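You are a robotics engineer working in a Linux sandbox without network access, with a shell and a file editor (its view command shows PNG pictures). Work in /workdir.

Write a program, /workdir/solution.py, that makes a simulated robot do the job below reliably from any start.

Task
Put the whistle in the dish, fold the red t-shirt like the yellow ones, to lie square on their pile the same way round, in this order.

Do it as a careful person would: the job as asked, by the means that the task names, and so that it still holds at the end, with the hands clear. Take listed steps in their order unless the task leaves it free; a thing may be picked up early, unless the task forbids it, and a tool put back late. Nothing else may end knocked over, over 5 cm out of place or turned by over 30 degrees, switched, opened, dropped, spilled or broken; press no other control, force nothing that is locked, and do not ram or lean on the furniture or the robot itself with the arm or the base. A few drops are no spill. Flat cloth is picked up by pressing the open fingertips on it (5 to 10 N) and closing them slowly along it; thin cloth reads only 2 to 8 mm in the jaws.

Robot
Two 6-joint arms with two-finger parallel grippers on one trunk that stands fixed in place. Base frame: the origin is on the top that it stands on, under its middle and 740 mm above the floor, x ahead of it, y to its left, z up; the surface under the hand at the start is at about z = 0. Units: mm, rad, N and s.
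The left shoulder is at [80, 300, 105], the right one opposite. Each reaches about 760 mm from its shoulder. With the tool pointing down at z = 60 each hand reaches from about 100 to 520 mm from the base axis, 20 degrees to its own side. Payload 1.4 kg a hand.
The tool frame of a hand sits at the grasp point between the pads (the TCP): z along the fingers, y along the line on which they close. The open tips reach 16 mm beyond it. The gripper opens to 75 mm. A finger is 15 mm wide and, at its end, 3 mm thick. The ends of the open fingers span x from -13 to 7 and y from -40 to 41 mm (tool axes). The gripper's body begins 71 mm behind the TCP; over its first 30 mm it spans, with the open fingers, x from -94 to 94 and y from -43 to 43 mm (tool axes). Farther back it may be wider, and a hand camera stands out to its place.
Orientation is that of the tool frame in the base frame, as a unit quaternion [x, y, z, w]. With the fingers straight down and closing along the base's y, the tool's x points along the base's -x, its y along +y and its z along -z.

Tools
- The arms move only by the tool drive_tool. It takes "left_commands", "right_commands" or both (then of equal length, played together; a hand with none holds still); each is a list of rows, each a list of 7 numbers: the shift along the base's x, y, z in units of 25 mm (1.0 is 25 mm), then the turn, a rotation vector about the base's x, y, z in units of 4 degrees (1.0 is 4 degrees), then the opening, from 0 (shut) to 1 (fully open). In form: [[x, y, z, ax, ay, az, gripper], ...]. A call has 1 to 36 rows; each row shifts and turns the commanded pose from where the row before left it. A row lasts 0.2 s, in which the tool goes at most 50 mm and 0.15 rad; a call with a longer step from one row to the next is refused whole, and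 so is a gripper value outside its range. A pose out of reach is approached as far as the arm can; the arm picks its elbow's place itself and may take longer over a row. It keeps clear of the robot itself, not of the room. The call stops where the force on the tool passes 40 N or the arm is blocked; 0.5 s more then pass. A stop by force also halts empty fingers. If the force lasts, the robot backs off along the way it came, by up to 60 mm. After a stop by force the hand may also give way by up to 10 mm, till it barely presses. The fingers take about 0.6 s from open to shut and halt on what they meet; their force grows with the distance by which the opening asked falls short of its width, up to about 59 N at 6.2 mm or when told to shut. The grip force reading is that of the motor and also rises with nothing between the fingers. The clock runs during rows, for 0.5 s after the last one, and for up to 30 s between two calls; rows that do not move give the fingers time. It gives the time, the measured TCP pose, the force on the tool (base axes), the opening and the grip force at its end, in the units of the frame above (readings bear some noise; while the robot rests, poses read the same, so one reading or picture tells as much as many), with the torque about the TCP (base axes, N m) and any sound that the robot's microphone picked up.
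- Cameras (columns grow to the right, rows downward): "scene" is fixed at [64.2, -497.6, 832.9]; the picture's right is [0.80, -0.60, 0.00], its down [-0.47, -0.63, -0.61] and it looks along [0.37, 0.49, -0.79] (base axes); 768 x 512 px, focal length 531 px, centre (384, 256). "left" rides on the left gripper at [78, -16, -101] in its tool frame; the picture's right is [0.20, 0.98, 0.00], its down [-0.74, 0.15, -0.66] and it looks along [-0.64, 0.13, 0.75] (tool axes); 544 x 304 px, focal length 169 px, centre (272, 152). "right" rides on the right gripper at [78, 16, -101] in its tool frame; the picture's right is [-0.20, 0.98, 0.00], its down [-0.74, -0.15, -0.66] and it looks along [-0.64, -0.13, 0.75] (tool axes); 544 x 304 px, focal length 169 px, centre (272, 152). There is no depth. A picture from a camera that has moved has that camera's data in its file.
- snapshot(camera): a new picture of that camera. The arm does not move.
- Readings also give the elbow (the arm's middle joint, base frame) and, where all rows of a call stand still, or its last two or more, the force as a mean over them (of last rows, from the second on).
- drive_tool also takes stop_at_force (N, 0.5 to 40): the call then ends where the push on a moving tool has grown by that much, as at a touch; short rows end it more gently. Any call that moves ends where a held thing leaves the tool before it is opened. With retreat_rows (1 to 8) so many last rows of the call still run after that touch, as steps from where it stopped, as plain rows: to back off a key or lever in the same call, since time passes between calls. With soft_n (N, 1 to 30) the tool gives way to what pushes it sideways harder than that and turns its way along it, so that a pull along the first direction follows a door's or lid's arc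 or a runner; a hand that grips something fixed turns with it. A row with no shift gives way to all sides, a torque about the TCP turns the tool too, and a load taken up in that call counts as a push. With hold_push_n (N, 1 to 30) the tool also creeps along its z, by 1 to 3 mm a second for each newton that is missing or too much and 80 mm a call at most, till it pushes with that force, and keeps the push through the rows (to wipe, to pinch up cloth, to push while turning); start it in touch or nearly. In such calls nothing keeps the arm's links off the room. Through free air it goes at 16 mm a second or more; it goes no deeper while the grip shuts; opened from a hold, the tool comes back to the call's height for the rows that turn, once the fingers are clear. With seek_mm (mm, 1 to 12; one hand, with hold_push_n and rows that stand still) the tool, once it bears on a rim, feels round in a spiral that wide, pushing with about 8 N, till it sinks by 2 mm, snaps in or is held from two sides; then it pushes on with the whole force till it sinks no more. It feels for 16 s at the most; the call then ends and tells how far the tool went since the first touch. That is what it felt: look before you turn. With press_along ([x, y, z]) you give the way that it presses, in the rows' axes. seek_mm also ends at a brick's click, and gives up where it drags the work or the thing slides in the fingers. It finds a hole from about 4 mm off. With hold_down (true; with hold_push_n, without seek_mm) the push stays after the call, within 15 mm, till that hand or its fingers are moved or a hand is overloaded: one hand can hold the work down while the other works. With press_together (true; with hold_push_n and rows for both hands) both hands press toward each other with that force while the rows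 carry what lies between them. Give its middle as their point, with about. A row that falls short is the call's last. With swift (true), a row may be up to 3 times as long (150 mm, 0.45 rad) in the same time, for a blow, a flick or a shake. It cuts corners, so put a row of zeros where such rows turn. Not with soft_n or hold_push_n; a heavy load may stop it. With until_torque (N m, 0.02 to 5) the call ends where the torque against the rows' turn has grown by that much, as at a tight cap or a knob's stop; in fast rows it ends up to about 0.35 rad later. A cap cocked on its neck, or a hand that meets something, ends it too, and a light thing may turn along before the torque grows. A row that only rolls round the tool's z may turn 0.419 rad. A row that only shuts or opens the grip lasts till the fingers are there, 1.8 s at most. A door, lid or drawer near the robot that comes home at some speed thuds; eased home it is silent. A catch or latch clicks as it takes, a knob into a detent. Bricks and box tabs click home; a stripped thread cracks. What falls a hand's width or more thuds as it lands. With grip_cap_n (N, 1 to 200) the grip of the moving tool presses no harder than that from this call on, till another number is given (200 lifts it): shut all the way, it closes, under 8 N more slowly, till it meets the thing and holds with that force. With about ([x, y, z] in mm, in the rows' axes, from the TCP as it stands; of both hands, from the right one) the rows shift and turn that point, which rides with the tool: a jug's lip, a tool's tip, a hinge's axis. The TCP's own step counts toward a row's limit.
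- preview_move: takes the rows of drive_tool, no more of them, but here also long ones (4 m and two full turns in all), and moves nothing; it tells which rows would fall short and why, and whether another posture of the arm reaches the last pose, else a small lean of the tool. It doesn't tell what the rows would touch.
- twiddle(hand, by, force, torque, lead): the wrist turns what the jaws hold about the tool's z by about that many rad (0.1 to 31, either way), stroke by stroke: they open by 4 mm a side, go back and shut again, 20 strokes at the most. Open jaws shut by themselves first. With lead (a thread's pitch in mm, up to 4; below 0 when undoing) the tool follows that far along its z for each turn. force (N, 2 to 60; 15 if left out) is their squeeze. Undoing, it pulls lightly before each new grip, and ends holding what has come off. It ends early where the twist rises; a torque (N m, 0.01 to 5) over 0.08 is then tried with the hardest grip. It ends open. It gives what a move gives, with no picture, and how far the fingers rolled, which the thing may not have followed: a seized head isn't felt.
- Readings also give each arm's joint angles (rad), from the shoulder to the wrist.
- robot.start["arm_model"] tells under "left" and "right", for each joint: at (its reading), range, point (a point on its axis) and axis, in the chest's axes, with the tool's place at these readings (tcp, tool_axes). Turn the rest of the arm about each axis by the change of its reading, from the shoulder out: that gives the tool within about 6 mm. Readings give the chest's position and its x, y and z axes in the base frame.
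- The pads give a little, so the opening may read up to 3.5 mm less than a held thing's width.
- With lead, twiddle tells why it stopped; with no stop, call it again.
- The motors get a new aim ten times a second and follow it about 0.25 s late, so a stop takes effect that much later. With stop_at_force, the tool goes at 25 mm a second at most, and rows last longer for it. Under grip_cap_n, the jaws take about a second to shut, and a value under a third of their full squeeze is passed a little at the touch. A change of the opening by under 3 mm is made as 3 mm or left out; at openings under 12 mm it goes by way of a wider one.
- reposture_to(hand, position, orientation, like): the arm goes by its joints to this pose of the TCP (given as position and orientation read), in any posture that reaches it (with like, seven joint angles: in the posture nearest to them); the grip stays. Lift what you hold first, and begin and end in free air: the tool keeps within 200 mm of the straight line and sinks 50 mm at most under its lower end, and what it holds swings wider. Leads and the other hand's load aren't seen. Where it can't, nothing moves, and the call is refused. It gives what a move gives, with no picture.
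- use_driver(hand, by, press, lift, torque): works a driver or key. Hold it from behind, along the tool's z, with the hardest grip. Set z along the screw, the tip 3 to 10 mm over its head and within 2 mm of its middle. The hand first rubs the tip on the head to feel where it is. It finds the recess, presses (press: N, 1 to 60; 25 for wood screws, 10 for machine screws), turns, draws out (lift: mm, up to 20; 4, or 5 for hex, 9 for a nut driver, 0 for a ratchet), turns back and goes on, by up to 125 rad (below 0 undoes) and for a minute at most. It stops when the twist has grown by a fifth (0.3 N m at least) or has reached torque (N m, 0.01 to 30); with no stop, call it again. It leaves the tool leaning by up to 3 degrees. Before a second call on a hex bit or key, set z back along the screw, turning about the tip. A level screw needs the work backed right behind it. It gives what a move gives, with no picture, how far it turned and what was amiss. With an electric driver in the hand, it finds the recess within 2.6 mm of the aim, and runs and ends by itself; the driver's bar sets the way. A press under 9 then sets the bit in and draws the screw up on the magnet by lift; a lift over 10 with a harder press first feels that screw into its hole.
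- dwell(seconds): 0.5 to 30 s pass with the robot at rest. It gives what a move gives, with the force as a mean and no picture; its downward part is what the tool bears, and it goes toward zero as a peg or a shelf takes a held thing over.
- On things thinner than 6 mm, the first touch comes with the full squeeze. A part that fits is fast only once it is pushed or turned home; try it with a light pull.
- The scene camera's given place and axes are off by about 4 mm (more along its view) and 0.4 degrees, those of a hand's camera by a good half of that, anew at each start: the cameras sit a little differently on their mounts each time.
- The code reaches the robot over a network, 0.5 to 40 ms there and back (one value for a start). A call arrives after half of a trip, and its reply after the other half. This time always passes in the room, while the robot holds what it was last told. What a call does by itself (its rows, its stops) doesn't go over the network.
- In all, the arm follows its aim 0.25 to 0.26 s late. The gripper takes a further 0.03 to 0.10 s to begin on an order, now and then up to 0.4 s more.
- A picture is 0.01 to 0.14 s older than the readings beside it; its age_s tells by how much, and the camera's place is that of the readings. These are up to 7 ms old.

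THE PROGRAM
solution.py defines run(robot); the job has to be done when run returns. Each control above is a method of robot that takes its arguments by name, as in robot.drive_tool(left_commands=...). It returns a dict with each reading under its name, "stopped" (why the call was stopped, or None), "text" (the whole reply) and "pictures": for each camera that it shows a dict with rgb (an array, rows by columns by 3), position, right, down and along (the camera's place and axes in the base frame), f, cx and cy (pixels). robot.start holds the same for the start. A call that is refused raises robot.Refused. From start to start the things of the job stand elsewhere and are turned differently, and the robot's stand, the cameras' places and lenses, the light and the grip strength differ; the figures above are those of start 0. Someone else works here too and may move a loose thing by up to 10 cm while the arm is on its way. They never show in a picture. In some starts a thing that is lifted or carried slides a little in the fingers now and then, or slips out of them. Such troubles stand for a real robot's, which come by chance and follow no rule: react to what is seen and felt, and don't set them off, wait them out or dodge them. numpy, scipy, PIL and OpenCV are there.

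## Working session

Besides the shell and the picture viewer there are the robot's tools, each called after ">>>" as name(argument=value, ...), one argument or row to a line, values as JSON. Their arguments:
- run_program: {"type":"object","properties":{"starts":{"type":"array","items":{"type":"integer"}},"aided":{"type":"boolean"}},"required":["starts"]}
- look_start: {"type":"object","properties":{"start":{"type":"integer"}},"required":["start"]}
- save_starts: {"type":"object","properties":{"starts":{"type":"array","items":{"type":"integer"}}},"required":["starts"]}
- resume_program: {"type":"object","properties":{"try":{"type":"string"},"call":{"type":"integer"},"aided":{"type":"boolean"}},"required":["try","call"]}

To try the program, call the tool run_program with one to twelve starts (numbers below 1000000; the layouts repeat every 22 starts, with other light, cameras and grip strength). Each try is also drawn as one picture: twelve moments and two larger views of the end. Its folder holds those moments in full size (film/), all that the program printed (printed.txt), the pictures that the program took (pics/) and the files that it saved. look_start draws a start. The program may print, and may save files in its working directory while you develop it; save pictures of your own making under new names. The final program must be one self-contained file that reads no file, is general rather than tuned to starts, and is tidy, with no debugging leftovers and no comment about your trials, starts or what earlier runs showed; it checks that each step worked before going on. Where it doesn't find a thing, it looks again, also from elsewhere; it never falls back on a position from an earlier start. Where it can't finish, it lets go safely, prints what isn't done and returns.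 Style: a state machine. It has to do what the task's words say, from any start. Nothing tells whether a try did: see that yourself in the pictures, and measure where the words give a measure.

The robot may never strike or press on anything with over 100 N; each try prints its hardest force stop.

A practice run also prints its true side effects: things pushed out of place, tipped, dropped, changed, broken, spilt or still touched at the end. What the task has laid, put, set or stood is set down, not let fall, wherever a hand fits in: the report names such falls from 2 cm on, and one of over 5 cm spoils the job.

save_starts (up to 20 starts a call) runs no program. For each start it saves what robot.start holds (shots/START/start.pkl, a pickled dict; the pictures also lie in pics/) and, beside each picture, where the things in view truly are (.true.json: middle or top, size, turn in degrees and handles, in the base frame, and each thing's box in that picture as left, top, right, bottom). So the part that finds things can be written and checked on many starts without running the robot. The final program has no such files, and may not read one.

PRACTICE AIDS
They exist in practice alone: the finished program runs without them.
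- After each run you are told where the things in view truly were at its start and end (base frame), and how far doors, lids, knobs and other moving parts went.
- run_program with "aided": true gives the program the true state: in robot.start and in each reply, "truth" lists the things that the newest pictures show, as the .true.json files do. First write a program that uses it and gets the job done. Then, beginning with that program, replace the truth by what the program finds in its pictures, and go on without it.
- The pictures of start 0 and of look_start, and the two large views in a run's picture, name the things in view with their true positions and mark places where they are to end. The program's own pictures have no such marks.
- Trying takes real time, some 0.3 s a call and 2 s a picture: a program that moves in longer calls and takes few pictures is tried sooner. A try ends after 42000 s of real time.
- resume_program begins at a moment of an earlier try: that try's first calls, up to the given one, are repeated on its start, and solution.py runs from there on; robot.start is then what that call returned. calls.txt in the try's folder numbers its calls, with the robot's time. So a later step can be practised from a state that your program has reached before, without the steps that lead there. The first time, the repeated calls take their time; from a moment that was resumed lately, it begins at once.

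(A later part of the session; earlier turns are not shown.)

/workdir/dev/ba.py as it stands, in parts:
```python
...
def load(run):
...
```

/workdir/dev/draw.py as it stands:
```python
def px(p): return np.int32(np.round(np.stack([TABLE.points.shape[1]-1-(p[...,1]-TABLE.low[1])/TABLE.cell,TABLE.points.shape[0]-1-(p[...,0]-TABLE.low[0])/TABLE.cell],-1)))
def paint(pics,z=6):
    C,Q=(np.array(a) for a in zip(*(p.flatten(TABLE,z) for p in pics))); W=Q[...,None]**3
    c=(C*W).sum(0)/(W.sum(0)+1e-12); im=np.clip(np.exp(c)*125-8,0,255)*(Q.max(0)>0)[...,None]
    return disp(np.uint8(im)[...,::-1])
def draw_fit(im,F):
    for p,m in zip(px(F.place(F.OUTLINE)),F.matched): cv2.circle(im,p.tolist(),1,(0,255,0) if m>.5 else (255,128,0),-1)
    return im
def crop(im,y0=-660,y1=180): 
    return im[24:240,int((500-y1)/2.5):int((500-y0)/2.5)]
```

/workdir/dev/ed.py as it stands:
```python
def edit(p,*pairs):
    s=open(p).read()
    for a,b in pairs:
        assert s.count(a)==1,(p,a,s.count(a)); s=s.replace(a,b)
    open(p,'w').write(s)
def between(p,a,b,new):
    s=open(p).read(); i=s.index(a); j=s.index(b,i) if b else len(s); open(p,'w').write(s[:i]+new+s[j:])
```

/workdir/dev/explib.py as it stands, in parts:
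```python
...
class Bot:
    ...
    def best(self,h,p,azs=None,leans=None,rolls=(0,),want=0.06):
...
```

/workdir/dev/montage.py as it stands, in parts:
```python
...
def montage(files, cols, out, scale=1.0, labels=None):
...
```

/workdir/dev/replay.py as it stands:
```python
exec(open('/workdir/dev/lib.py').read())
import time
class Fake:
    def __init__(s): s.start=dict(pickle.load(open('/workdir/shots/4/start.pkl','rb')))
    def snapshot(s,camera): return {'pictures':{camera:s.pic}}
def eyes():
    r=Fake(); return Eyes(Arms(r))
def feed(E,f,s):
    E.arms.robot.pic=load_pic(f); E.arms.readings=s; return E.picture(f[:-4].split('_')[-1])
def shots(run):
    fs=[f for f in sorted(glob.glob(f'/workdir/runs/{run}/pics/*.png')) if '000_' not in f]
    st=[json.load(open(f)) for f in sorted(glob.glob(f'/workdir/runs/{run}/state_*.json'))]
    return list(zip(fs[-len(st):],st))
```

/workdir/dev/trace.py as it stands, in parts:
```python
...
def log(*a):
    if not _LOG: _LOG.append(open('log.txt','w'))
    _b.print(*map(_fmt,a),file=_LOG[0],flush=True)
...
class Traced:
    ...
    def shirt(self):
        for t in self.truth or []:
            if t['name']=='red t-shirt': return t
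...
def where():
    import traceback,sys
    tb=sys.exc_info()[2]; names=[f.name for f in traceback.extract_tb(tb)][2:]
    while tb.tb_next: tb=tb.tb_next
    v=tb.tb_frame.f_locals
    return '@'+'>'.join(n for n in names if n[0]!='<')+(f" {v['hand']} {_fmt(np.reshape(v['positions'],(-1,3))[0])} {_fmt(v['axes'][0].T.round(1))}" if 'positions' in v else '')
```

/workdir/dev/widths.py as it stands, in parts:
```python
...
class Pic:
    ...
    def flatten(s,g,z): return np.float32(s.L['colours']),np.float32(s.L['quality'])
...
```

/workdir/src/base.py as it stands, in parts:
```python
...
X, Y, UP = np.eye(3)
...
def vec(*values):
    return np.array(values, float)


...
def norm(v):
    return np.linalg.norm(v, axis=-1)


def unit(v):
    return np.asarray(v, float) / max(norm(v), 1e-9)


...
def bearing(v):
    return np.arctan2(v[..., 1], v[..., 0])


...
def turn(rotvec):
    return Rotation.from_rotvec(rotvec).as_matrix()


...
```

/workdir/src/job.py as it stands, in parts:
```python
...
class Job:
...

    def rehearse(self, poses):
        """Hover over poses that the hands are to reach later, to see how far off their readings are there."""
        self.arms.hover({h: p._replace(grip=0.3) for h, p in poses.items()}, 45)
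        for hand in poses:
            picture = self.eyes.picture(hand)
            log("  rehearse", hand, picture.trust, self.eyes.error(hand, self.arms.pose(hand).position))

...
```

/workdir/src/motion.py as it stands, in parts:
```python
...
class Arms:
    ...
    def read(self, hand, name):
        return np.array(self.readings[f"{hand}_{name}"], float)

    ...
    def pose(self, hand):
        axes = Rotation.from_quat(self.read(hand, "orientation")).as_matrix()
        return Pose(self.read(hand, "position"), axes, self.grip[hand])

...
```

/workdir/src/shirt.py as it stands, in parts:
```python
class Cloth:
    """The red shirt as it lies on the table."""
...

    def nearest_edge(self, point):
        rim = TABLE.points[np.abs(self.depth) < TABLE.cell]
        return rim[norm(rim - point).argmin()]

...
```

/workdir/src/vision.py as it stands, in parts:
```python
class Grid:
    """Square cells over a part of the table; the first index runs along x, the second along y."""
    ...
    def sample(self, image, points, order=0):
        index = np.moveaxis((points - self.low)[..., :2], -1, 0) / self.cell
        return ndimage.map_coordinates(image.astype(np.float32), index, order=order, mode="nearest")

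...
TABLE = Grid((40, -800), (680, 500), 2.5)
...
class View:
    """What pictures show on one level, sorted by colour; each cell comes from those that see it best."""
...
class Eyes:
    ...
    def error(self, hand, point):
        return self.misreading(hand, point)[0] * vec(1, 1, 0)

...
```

```bash
cd /workdir && cat dev/hov.py; ls runs/056_start*/ | head -40; ls runs/056_start*/pics | wc -l; cat dev/lib.py | head -60; cat dev/m3.sh; cat dev/res.sh dev/res.py
```

```text
"""hov.py RUN state hands [starts]: the hover pictures from above, the map's outline and where the shut fingertips ended"""
exec(open('/workdir/dev/replay.py').read()); exec(open('/workdir/dev/draw.py').read())
import re
ims=[]; S=float(os.environ.get('SC',1.6)); R=int(os.environ.get('R',80)); Z=float(os.environ.get('Z',6))
for d in [d for r in sys.argv[1].split(',') for d in sorted(glob.glob(f'/workdir/runs/{r}_start*'))]:
    if sys.argv[4:] and d.split('start')[-1] not in sys.argv[4:]: continue
    sh=shots(d.split('/')[-1]); txt=open(d+'/log.txt').read()
    for m in re.finditer(r'STATE '+sys.argv[2]+r'\n(.*?)(?=STATE|\Z)',txt,re.S):
        body=m.group(1); n=int(re.findall(r'LOOK (\d+)',txt[:m.start()])[-1]); L=pickle.load(open(f'{d}/look_{n:02d}.pkl','rb'))
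        c=np.float32(L['colours']); rg=c[...,0]-c[...,1]; gb=c[...,1]-c[...,2]; red=(rg-gb>.35)&(rg>.45)&(L['quality']>0)
        for a in re.finditer(r'snap (\d+) (\w+) \n  aim',body):
            hand=a.group(2)
            if hand[0] not in sys.argv[3]: continue
            E=eyes(); E.grain=np.float32(L['grain']); E.weight=np.float32(L['weight']); E.errors={h:list(v) for h,v in L['errors'].items()}
            first=[x for x in sh if x[0].endswith(hand+'.png')][0]; reg=E.register; E.register=lambda p:False; feed(E,*first); E.register=reg
            P=feed(E,*sh[int(a.group(1))-1]); pose=E.arms.pose(hand); err=E.error(hand,pose.position)
            rows=re.findall(r'\| '+hand[0]+r' \[(.*?)\] F\[.*?\] w([\d.]+)',body[a.end():])[:2]
            if len(rows)<2: continue
            tips=[vec(*eval(r[0]))+16*pose.axes[:,2]+err for r in rows]; w0=float(rows[0][1])
            o=tips[1]*vec(1,1,0); g=Grid(o-R,o+R,1/S); C,Q=P.flatten(g,Z)
            im=np.ascontiguousarray(np.uint8(np.clip(np.exp(C)*140-8,0,255)*np.where(Q>0,1,.6)[...,None])[::-1,::-1,::-1])
            pp=lambda p:np.int32([(R-(p-o)[1])*S,(R-(p-o)[0])*S]).tolist()
            M=np.ascontiguousarray(np.uint8(TABLE.sample(red,g.points,1)>.5)[::-1,::-1]); cv2.drawContours(im,cv2.findContours(M,cv2.RETR_LIST,cv2.CHAIN_APPROX_NONE)[0],-1,(0,255,0),1)
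            for sg in (-1,1): cv2.circle(im,pp(tips[0]+sg*w0/2*pose.axes[:,1]),4,(255,255,0),1)
            cv2.circle(im,pp(tips[1]),4,(255,255,255),-1); cv2.line(im,pp(o),pp(o+unit((P.position-o)*vec(1,1,0))*15),(255,255,255),1)
            cv2.putText(im,f"{d[-3:]}.{n} {hand[0]} w{rows[1][1]}",(3,14),0,.5,(0,255,255),1); ims.append(im)
montage(ims,int(os.environ.get('COLS',6)),'/workdir/dev/m0.png')
runs/056_start210/:
calls.txt
film
film.png
log.txt
look_01.pkl
look_02.pkl
look_03.pkl
look_04.pkl
look_05.pkl
look_06.pkl
look_07.pkl
look_08.pkl
look_09.pkl
look_10.pkl
over_01.pkl
over_02.pkl
peek_055.pkl
peek_066.pkl
peek_069.pkl
peek_081.pkl
peek_084.pkl
peek_087.pkl
pics
printed.txt
solution.py
state_001.json
state_002.json
state_003.json
state_004.json
state_005.json
state_006.json
state_007.json
state_008.json
state_009.json
state_010.json
state_011.json
state_012.json
state_013.json
state_014.json
4387
import sys; sys.path.insert(0,'/workdir/dev')
from util import *
log=print
for _f in ('src/base.py','src/plan.py','src/motion.py','src/vision.py','src/things.py','src/shirt.py','dev/armmodel.py'):
    if os.path.exists('/workdir/'+_f): exec(open('/workdir/'+_f).read())
KIN={h:Kinematics(h,ARM_MODEL[h]) for h in HANDS}
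def disp(im): return np.ascontiguousarray(im[::-1,::-1])
#!/bin/bash
cd /workdir; for p in ${PILES:-292,282 285,215 255,109}; do echo PILE $p; PILE=$p STEP=${STEP:-10} PYTHONDONTWRITEBYTECODE=1 python3 dev/mock.py; grep "TROUBLE\|^turn" /tmp/mock/log.txt;  grep -A18 "^stack" /tmp/mock/log.txt | sed -n "${L:-1,3p;6p;12p;18p}"; done
#!/bin/bash
# res.sh "last step" "states to stop at" "NAME=value,..."
cd /workdir; echo "RESUME=['$1']; STOP_AT='${2:-drag_out lay}'.split(); SET=dict($3)" > /tmp/cfg.py; dev/mk.sh /tmp/cfg.py dev/res.py $4
def run(robot):
    job=Job(Traced(robot))
    if job.robot.start['time']>5:
        with contextlib.suppress(Stuck): job.survey()
        if 'PILE' in SET: job.pile=Block(vec(*SET['PILE'][:2],0),np.radians(SET['PILE'][2]),vec(111,93),50.)
        job.dish=job.search(find_dish,job.free_table(),job.look(1)); job.keep_off()
        job.whistle_done=True; job.history=list(RESUME); job.survey=lambda:'inspect'; job.find_whistle=lambda:'done'
        for s in STOP_AT: setattr(job,s,lambda:'done')
        globals().update(SET)
    job.run()
```

```bash
cd /workdir && cat > /tmp/e1.py <<'EOF'
from ed import *
edit('src/shirt.py',
('''    def nearest_edge(self, point):''','''    def shift_in(self, view, area, guess, misses):
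        """How far the outline in an area has shifted in a newer view: the guess, plus the miss that fits best."""
        part = area & (np.abs(self.depth) < 25)
        seen = TABLE.sample(view.seen * np.where(view.red, 1, -1), TABLE.points[part] + guess + misses[:, None])
        agreement = (seen * np.where(self.mask[part], 1, -1)).sum(axis=1) / (np.abs(seen).sum(axis=1) + 200)
        return guess + misses[(agreement - norm(misses) / 800).argmax()] * (np.abs(seen).sum() > 0.25 * seen.size)

    def nearest_edge(self, point):'''))
EOF
PYTHONPATH=dev python3 /tmp/e1.py
cat > dev/hov2.py <<'EOF'
"""like hov.py, with the correction that shift_in gives"""
exec(open('/workdir/dev/replay.py').read()); exec(open('/workdir/dev/draw.py').read())
import re
def view_of(L):
    v=View.__new__(View); colours=np.float32(L['colours']); v.seen=L['quality']>0; v.light=colours.mean(-1)
    rg,gb=colours[...,0]-colours[...,1],colours[...,1]-colours[...,2]; v.red=v.seen&(rg-gb>.35)&(rg>.45); v.whiteness=v.seen*(v.light-abs(rg)/2-abs(gb)); return v
ims=[]; S=float(os.environ.get('SC',1.3)); R=int(os.environ.get('R',80)); Z=float(os.environ.get('Z',6))
for d in [d for r in sys.argv[1].split(',') for d in sorted(glob.glob(f'/workdir/runs/{r}_start*'))]:
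    if sys.argv[4:] and d.split('start')[-1] not in sys.argv[4:]: continue
    sh=shots(d.split('/')[-1]); txt=open(d+'/log.txt').read()
    for m in re.finditer(r'STATE (?:'+sys.argv[2]+r')\n(.*?)(?=STATE|\Z)',txt,re.S):
        body=m.group(1); n=int(re.findall(r'LOOK (\d+)',txt[:m.start()])[-1]); L=pickle.load(open(f'{d}/look_{n:02d}.pkl','rb'))
        cloth=Cloth(view_of(L)); red=cloth.mask
        for a in re.finditer(r'snap (\d+) (\w+) \n  aim',body):
            hand=a.group(2)
            if hand[0] not in sys.argv[3]: continue
            E=eyes(); E.grain=np.float32(L['grain']); E.weight=np.float32(L['weight']); E.errors={h:list(v) for h,v in L['errors'].items()}
            first=[x for x in sh if x[0].endswith(hand+'.png')][0]; reg=E.register; E.register=lambda p:False; feed(E,*first); E.register=reg
            for r in re.finditer(r'snap (\d+) '+hand+r' \n  rehearse',body): feed(E,*sh[int(r.group(1))-1])
            P=feed(E,*sh[int(a.group(1))-1]); pose=E.arms.pose(hand); err=E.error(hand,pose.position)
            rows=re.findall(r'\| '+hand[0]+r' \[(.*?)\] F\[.*?\] w([\d.]+)',body[a.end():])[:2]
            if len(rows)<2: continue
            tips=[vec(*eval(r[0]))+16*pose.axes[:,2]+err for r in rows]; w0=float(rows[0][1])
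            o=tips[1]*vec(1,1,0); g=Grid(o-R,o+R,1/S); C,Q=P.flatten(g,Z)
            way=unit(pose.axes[:,1]*vec(1,1,0)); way*=np.sign(way@(tips[1]-tips[0]))
            misses=Grid((-40,-30),(41,31),2.5).points.reshape(-1,3)*vec(1,P.trust<1,0)@turn(-bearing(way)*UP)
            sft=cloth.shift_in(View([P],6),norm(TABLE.points-o)<float(os.environ.get('RAD',65)),0*X,misses)
            im=np.ascontiguousarray(np.uint8(np.clip(np.exp(C)*140-8,0,255)*np.where(Q>0,1,.6)[...,None])[::-1,::-1,::-1])
            pp=lambda p:np.int32([(R-(p-o)[1])*S,(R-(p-o)[0])*S]).tolist()
            for s_,col in ((0*X,(0,255,0)),(sft,(0,255,255))):
                M=np.ascontiguousarray(np.uint8(TABLE.sample(red,g.points-s_,1)>.5)[::-1,::-1]); cv2.drawContours(im,cv2.findContours(M,cv2.RETR_LIST,cv2.CHAIN_APPROX_NONE)[0],-1,col,1)
            for sg in (-1,1): cv2.circle(im,pp(tips[0]+sg*w0/2*pose.axes[:,1]),4,(255,255,0),1)
            cv2.circle(im,pp(tips[1]),4,(255,255,255),-1); cv2.line(im,pp(o),pp(o+unit((P.position-o)*vec(1,1,0))*15),(255,255,255),1)
            cv2.putText(im,f"{d[-3:]}.{n} {hand[0]} w{rows[1][1]} t{P.trust:.0f} {sft@way:.0f}",(3,14),0,.45,(255,255,0),1); ims.append(im)
montage(ims,int(os.environ.get('COLS',7)),'/workdir/dev/m0.png')
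EOF
time python3 dev/hov2.py 056 stack lr
```

```text
real	0m11.531s
user	0m11.397s
sys	0m0.492s
```

View /workdir/dev/m0.png

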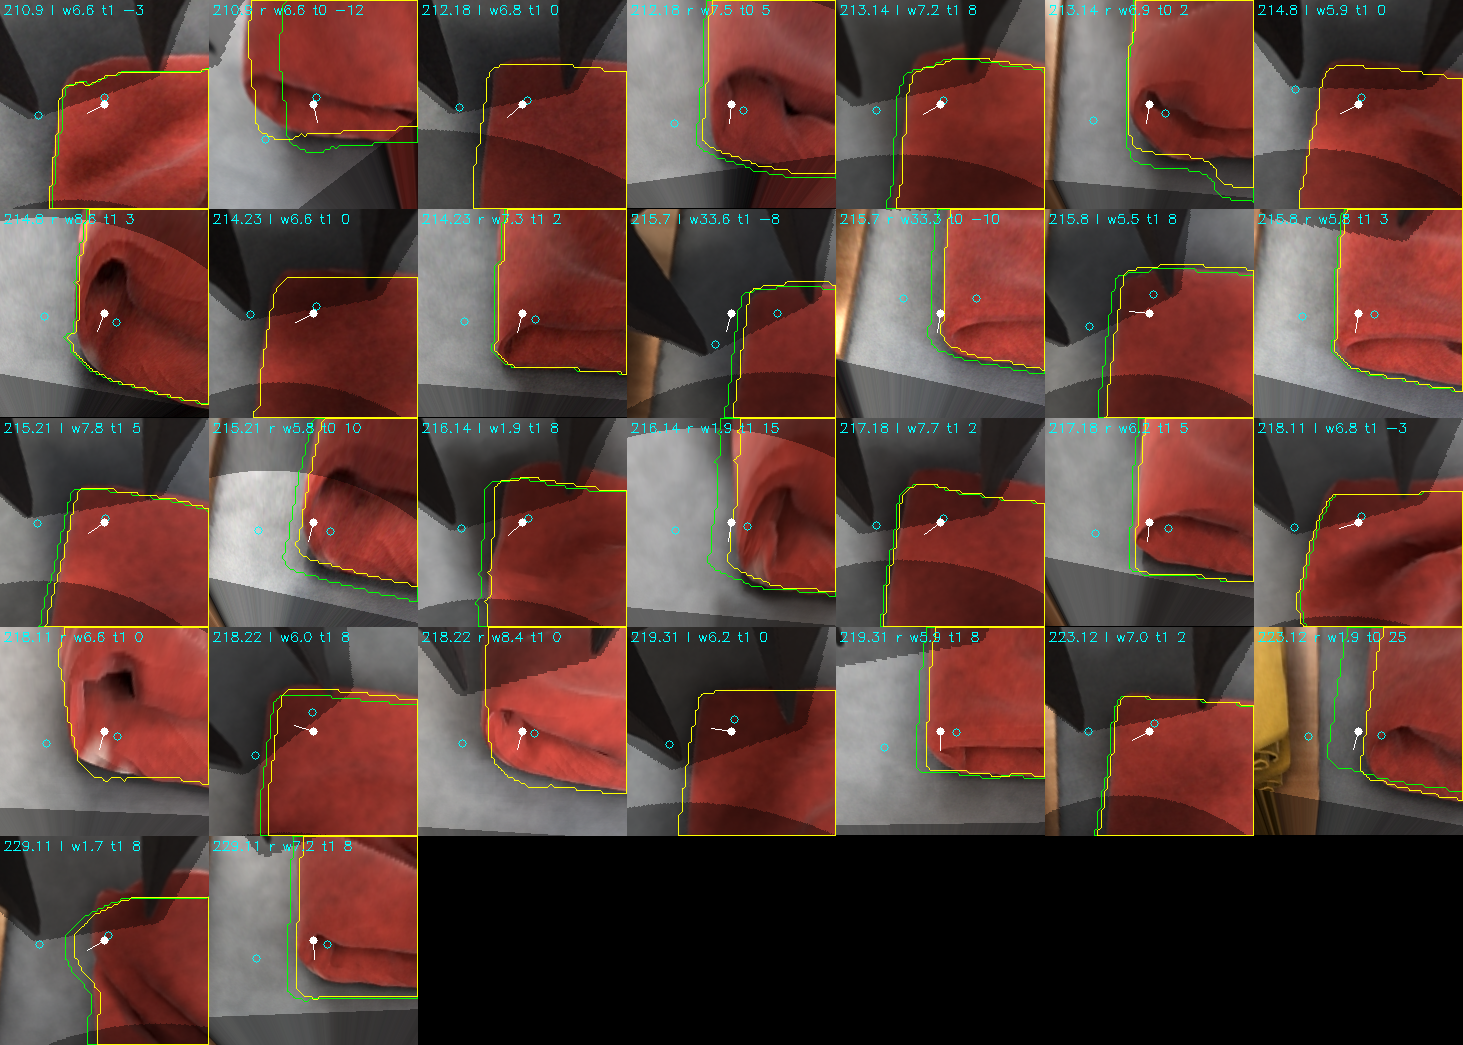

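```bash
cd /workdir && sed -i 's/\*vec(1,P.trust<1,0)@/*vec(1,1,0)@/; s/norm(TABLE.points-o)<float/norm(TABLE.points-cloth.nearest_edge(o-15*way))<float/' dev/hov2.py && RAD=45 python3 dev/hov2.py 056 stack lr && cp dev/m0.png dev/m1.png && RAD=45 SC=1.1 COLS=9 python3 dev/hov2.py 056 'fold_second_side|fold_in_half' lr
```

```text
(no output)
```

View /workdir/dev/m1.png

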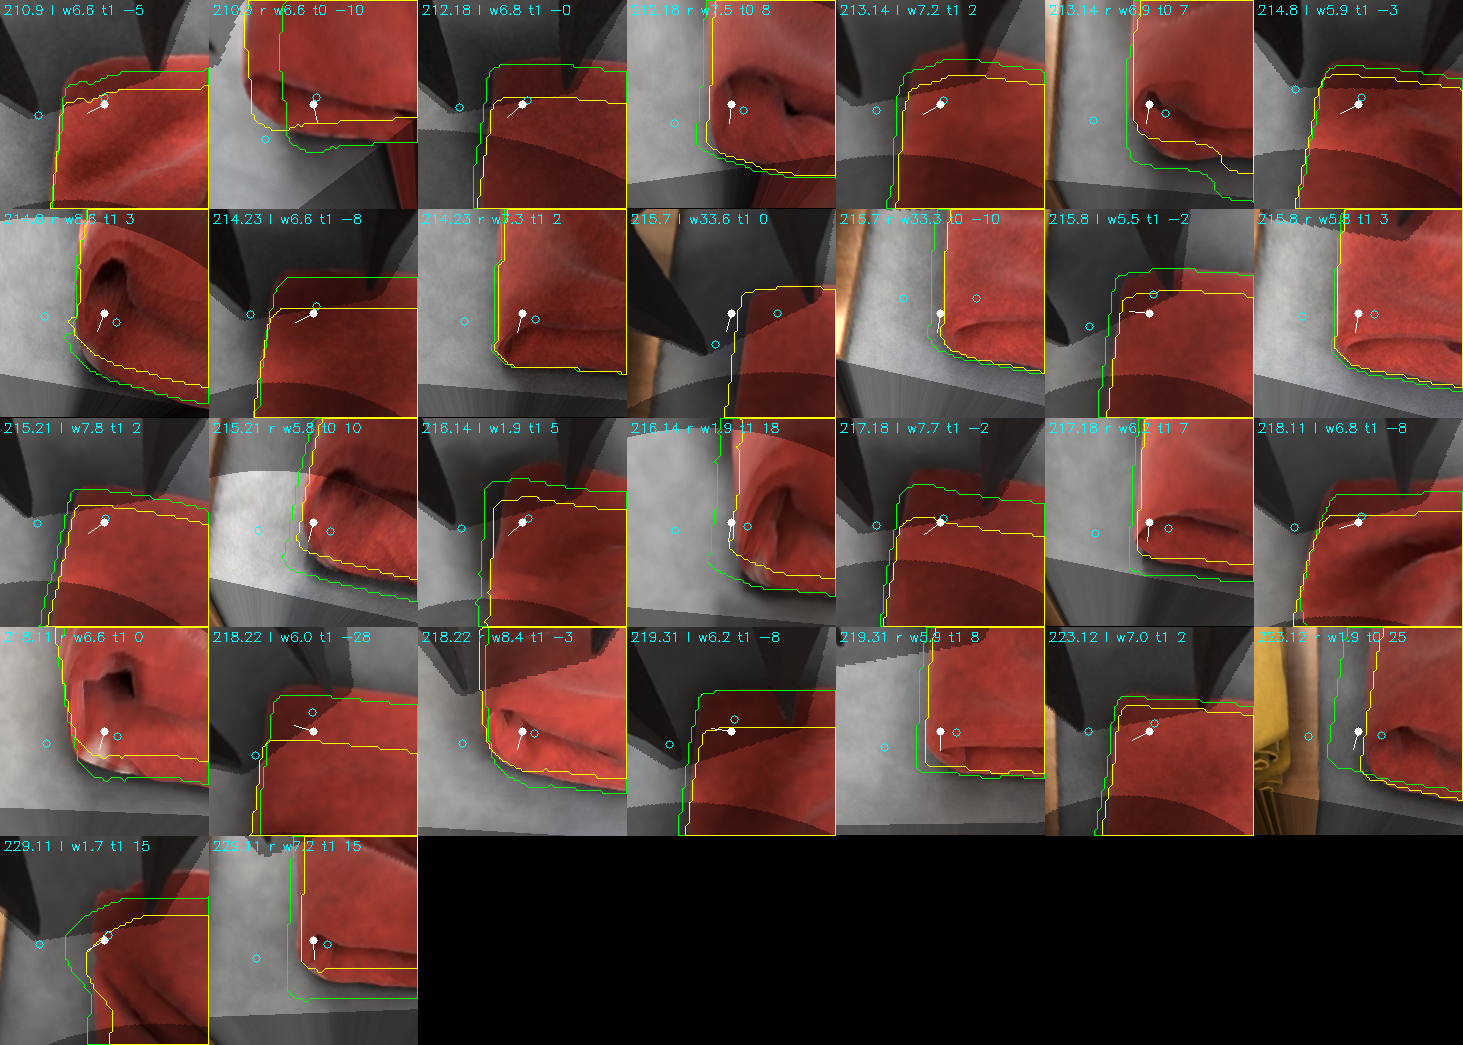

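View /workdir/dev/m0.png

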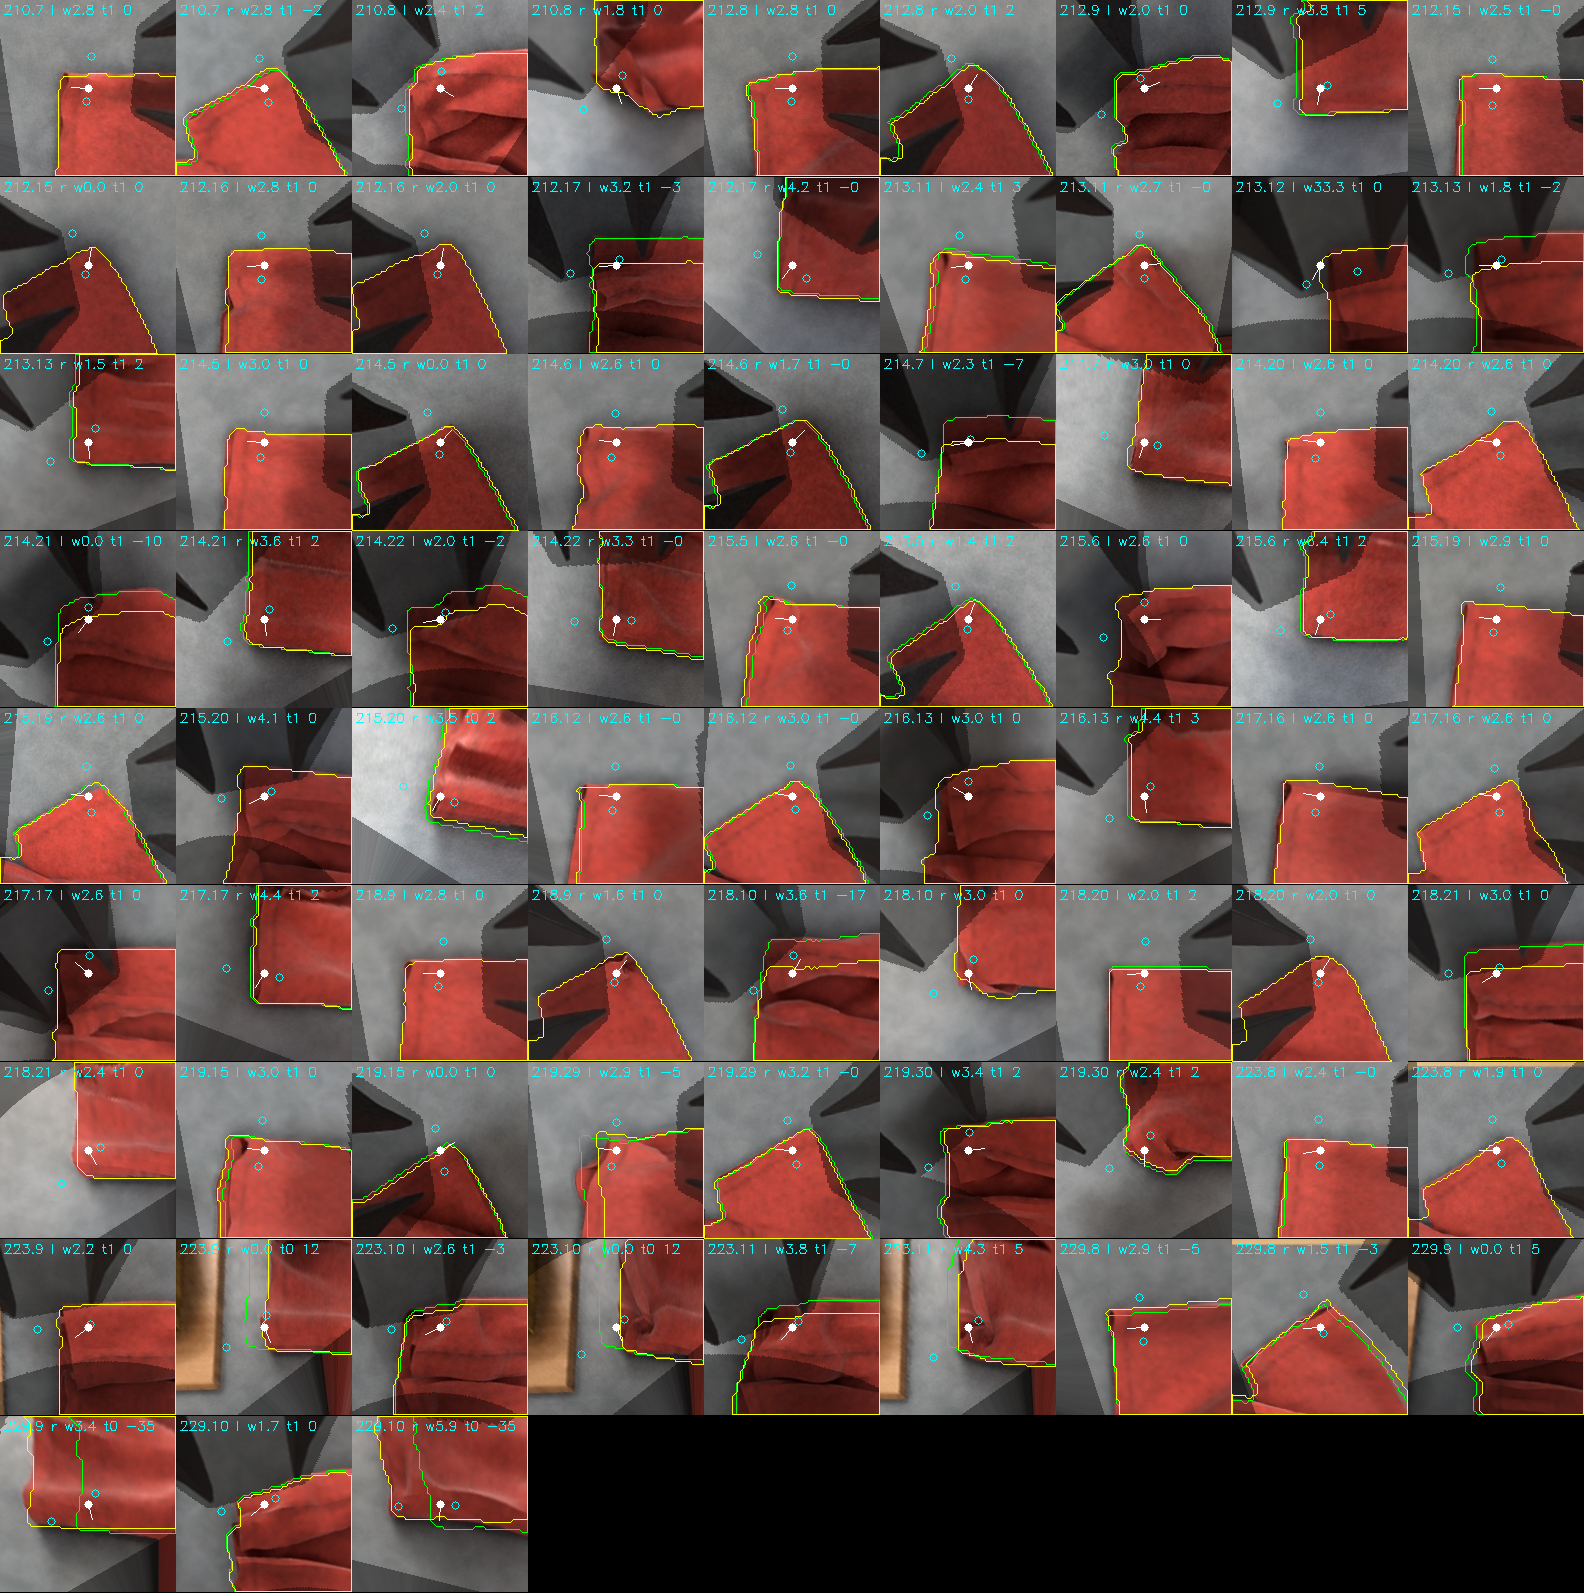

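```bash
cd /workdir && cat > /tmp/e1.py <<'EOF'
from ed import *
between('src/shirt.py','    def shift_in(','    def nearest_edge(','''    def shift_in(self, view, points, guess, misses):
        """How far the outline has shifted at these points of a newer view: the guess, plus the miss that fits best."""
        points = points[TABLE.sample(view.seen, points) > 0]
        wrong = TABLE.sample(self.mask, points - guess - misses[:, None]) != TABLE.sample(view.red, points)
        return guess + misses[(wrong.sum(axis=1) * TABLE.cell ** 2 + 15 * norm(misses)).argmin()]

''')
EOF
PYTHONPATH=dev python3 /tmp/e1.py
sed -i 's/View(\[P\],6),norm(TABLE.points-cloth.nearest_edge(o-15\*way))<float(os.environ.get(.RAD.,65)),/View([P],6),TABLE.points[norm(TABLE.points-(o-15*way))<float(os.environ.get("RAD",65))],/' dev/hov2.py; grep -n "sft=" dev/hov2.py
RAD=55 python3 dev/hov2.py 056 stack lr && cp dev/m0.png dev/m1.png && RAD=55 SC=1.1 COLS=9 python3 dev/hov2.py 056 'fold_in_half' lr && python3 -c "
import cv2,numpy as np
a,b=cv2.imread('dev/m1.png'),cv2.imread('dev/m0.png'); w=max(a.shape[1],b.shape[1])
cv2.imwrite('dev/m0.png',np.vstack([np.pad(x,((0,0),(0,w-x.shape[1]),(0,0))) for x in (a,b)]))"
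```

```text
27:            sft=cloth.shift_in(View([P],6),TABLE.points[norm(TABLE.points-(o-15*way))<float(os.environ.get("RAD",65))],0*X,misses)
```

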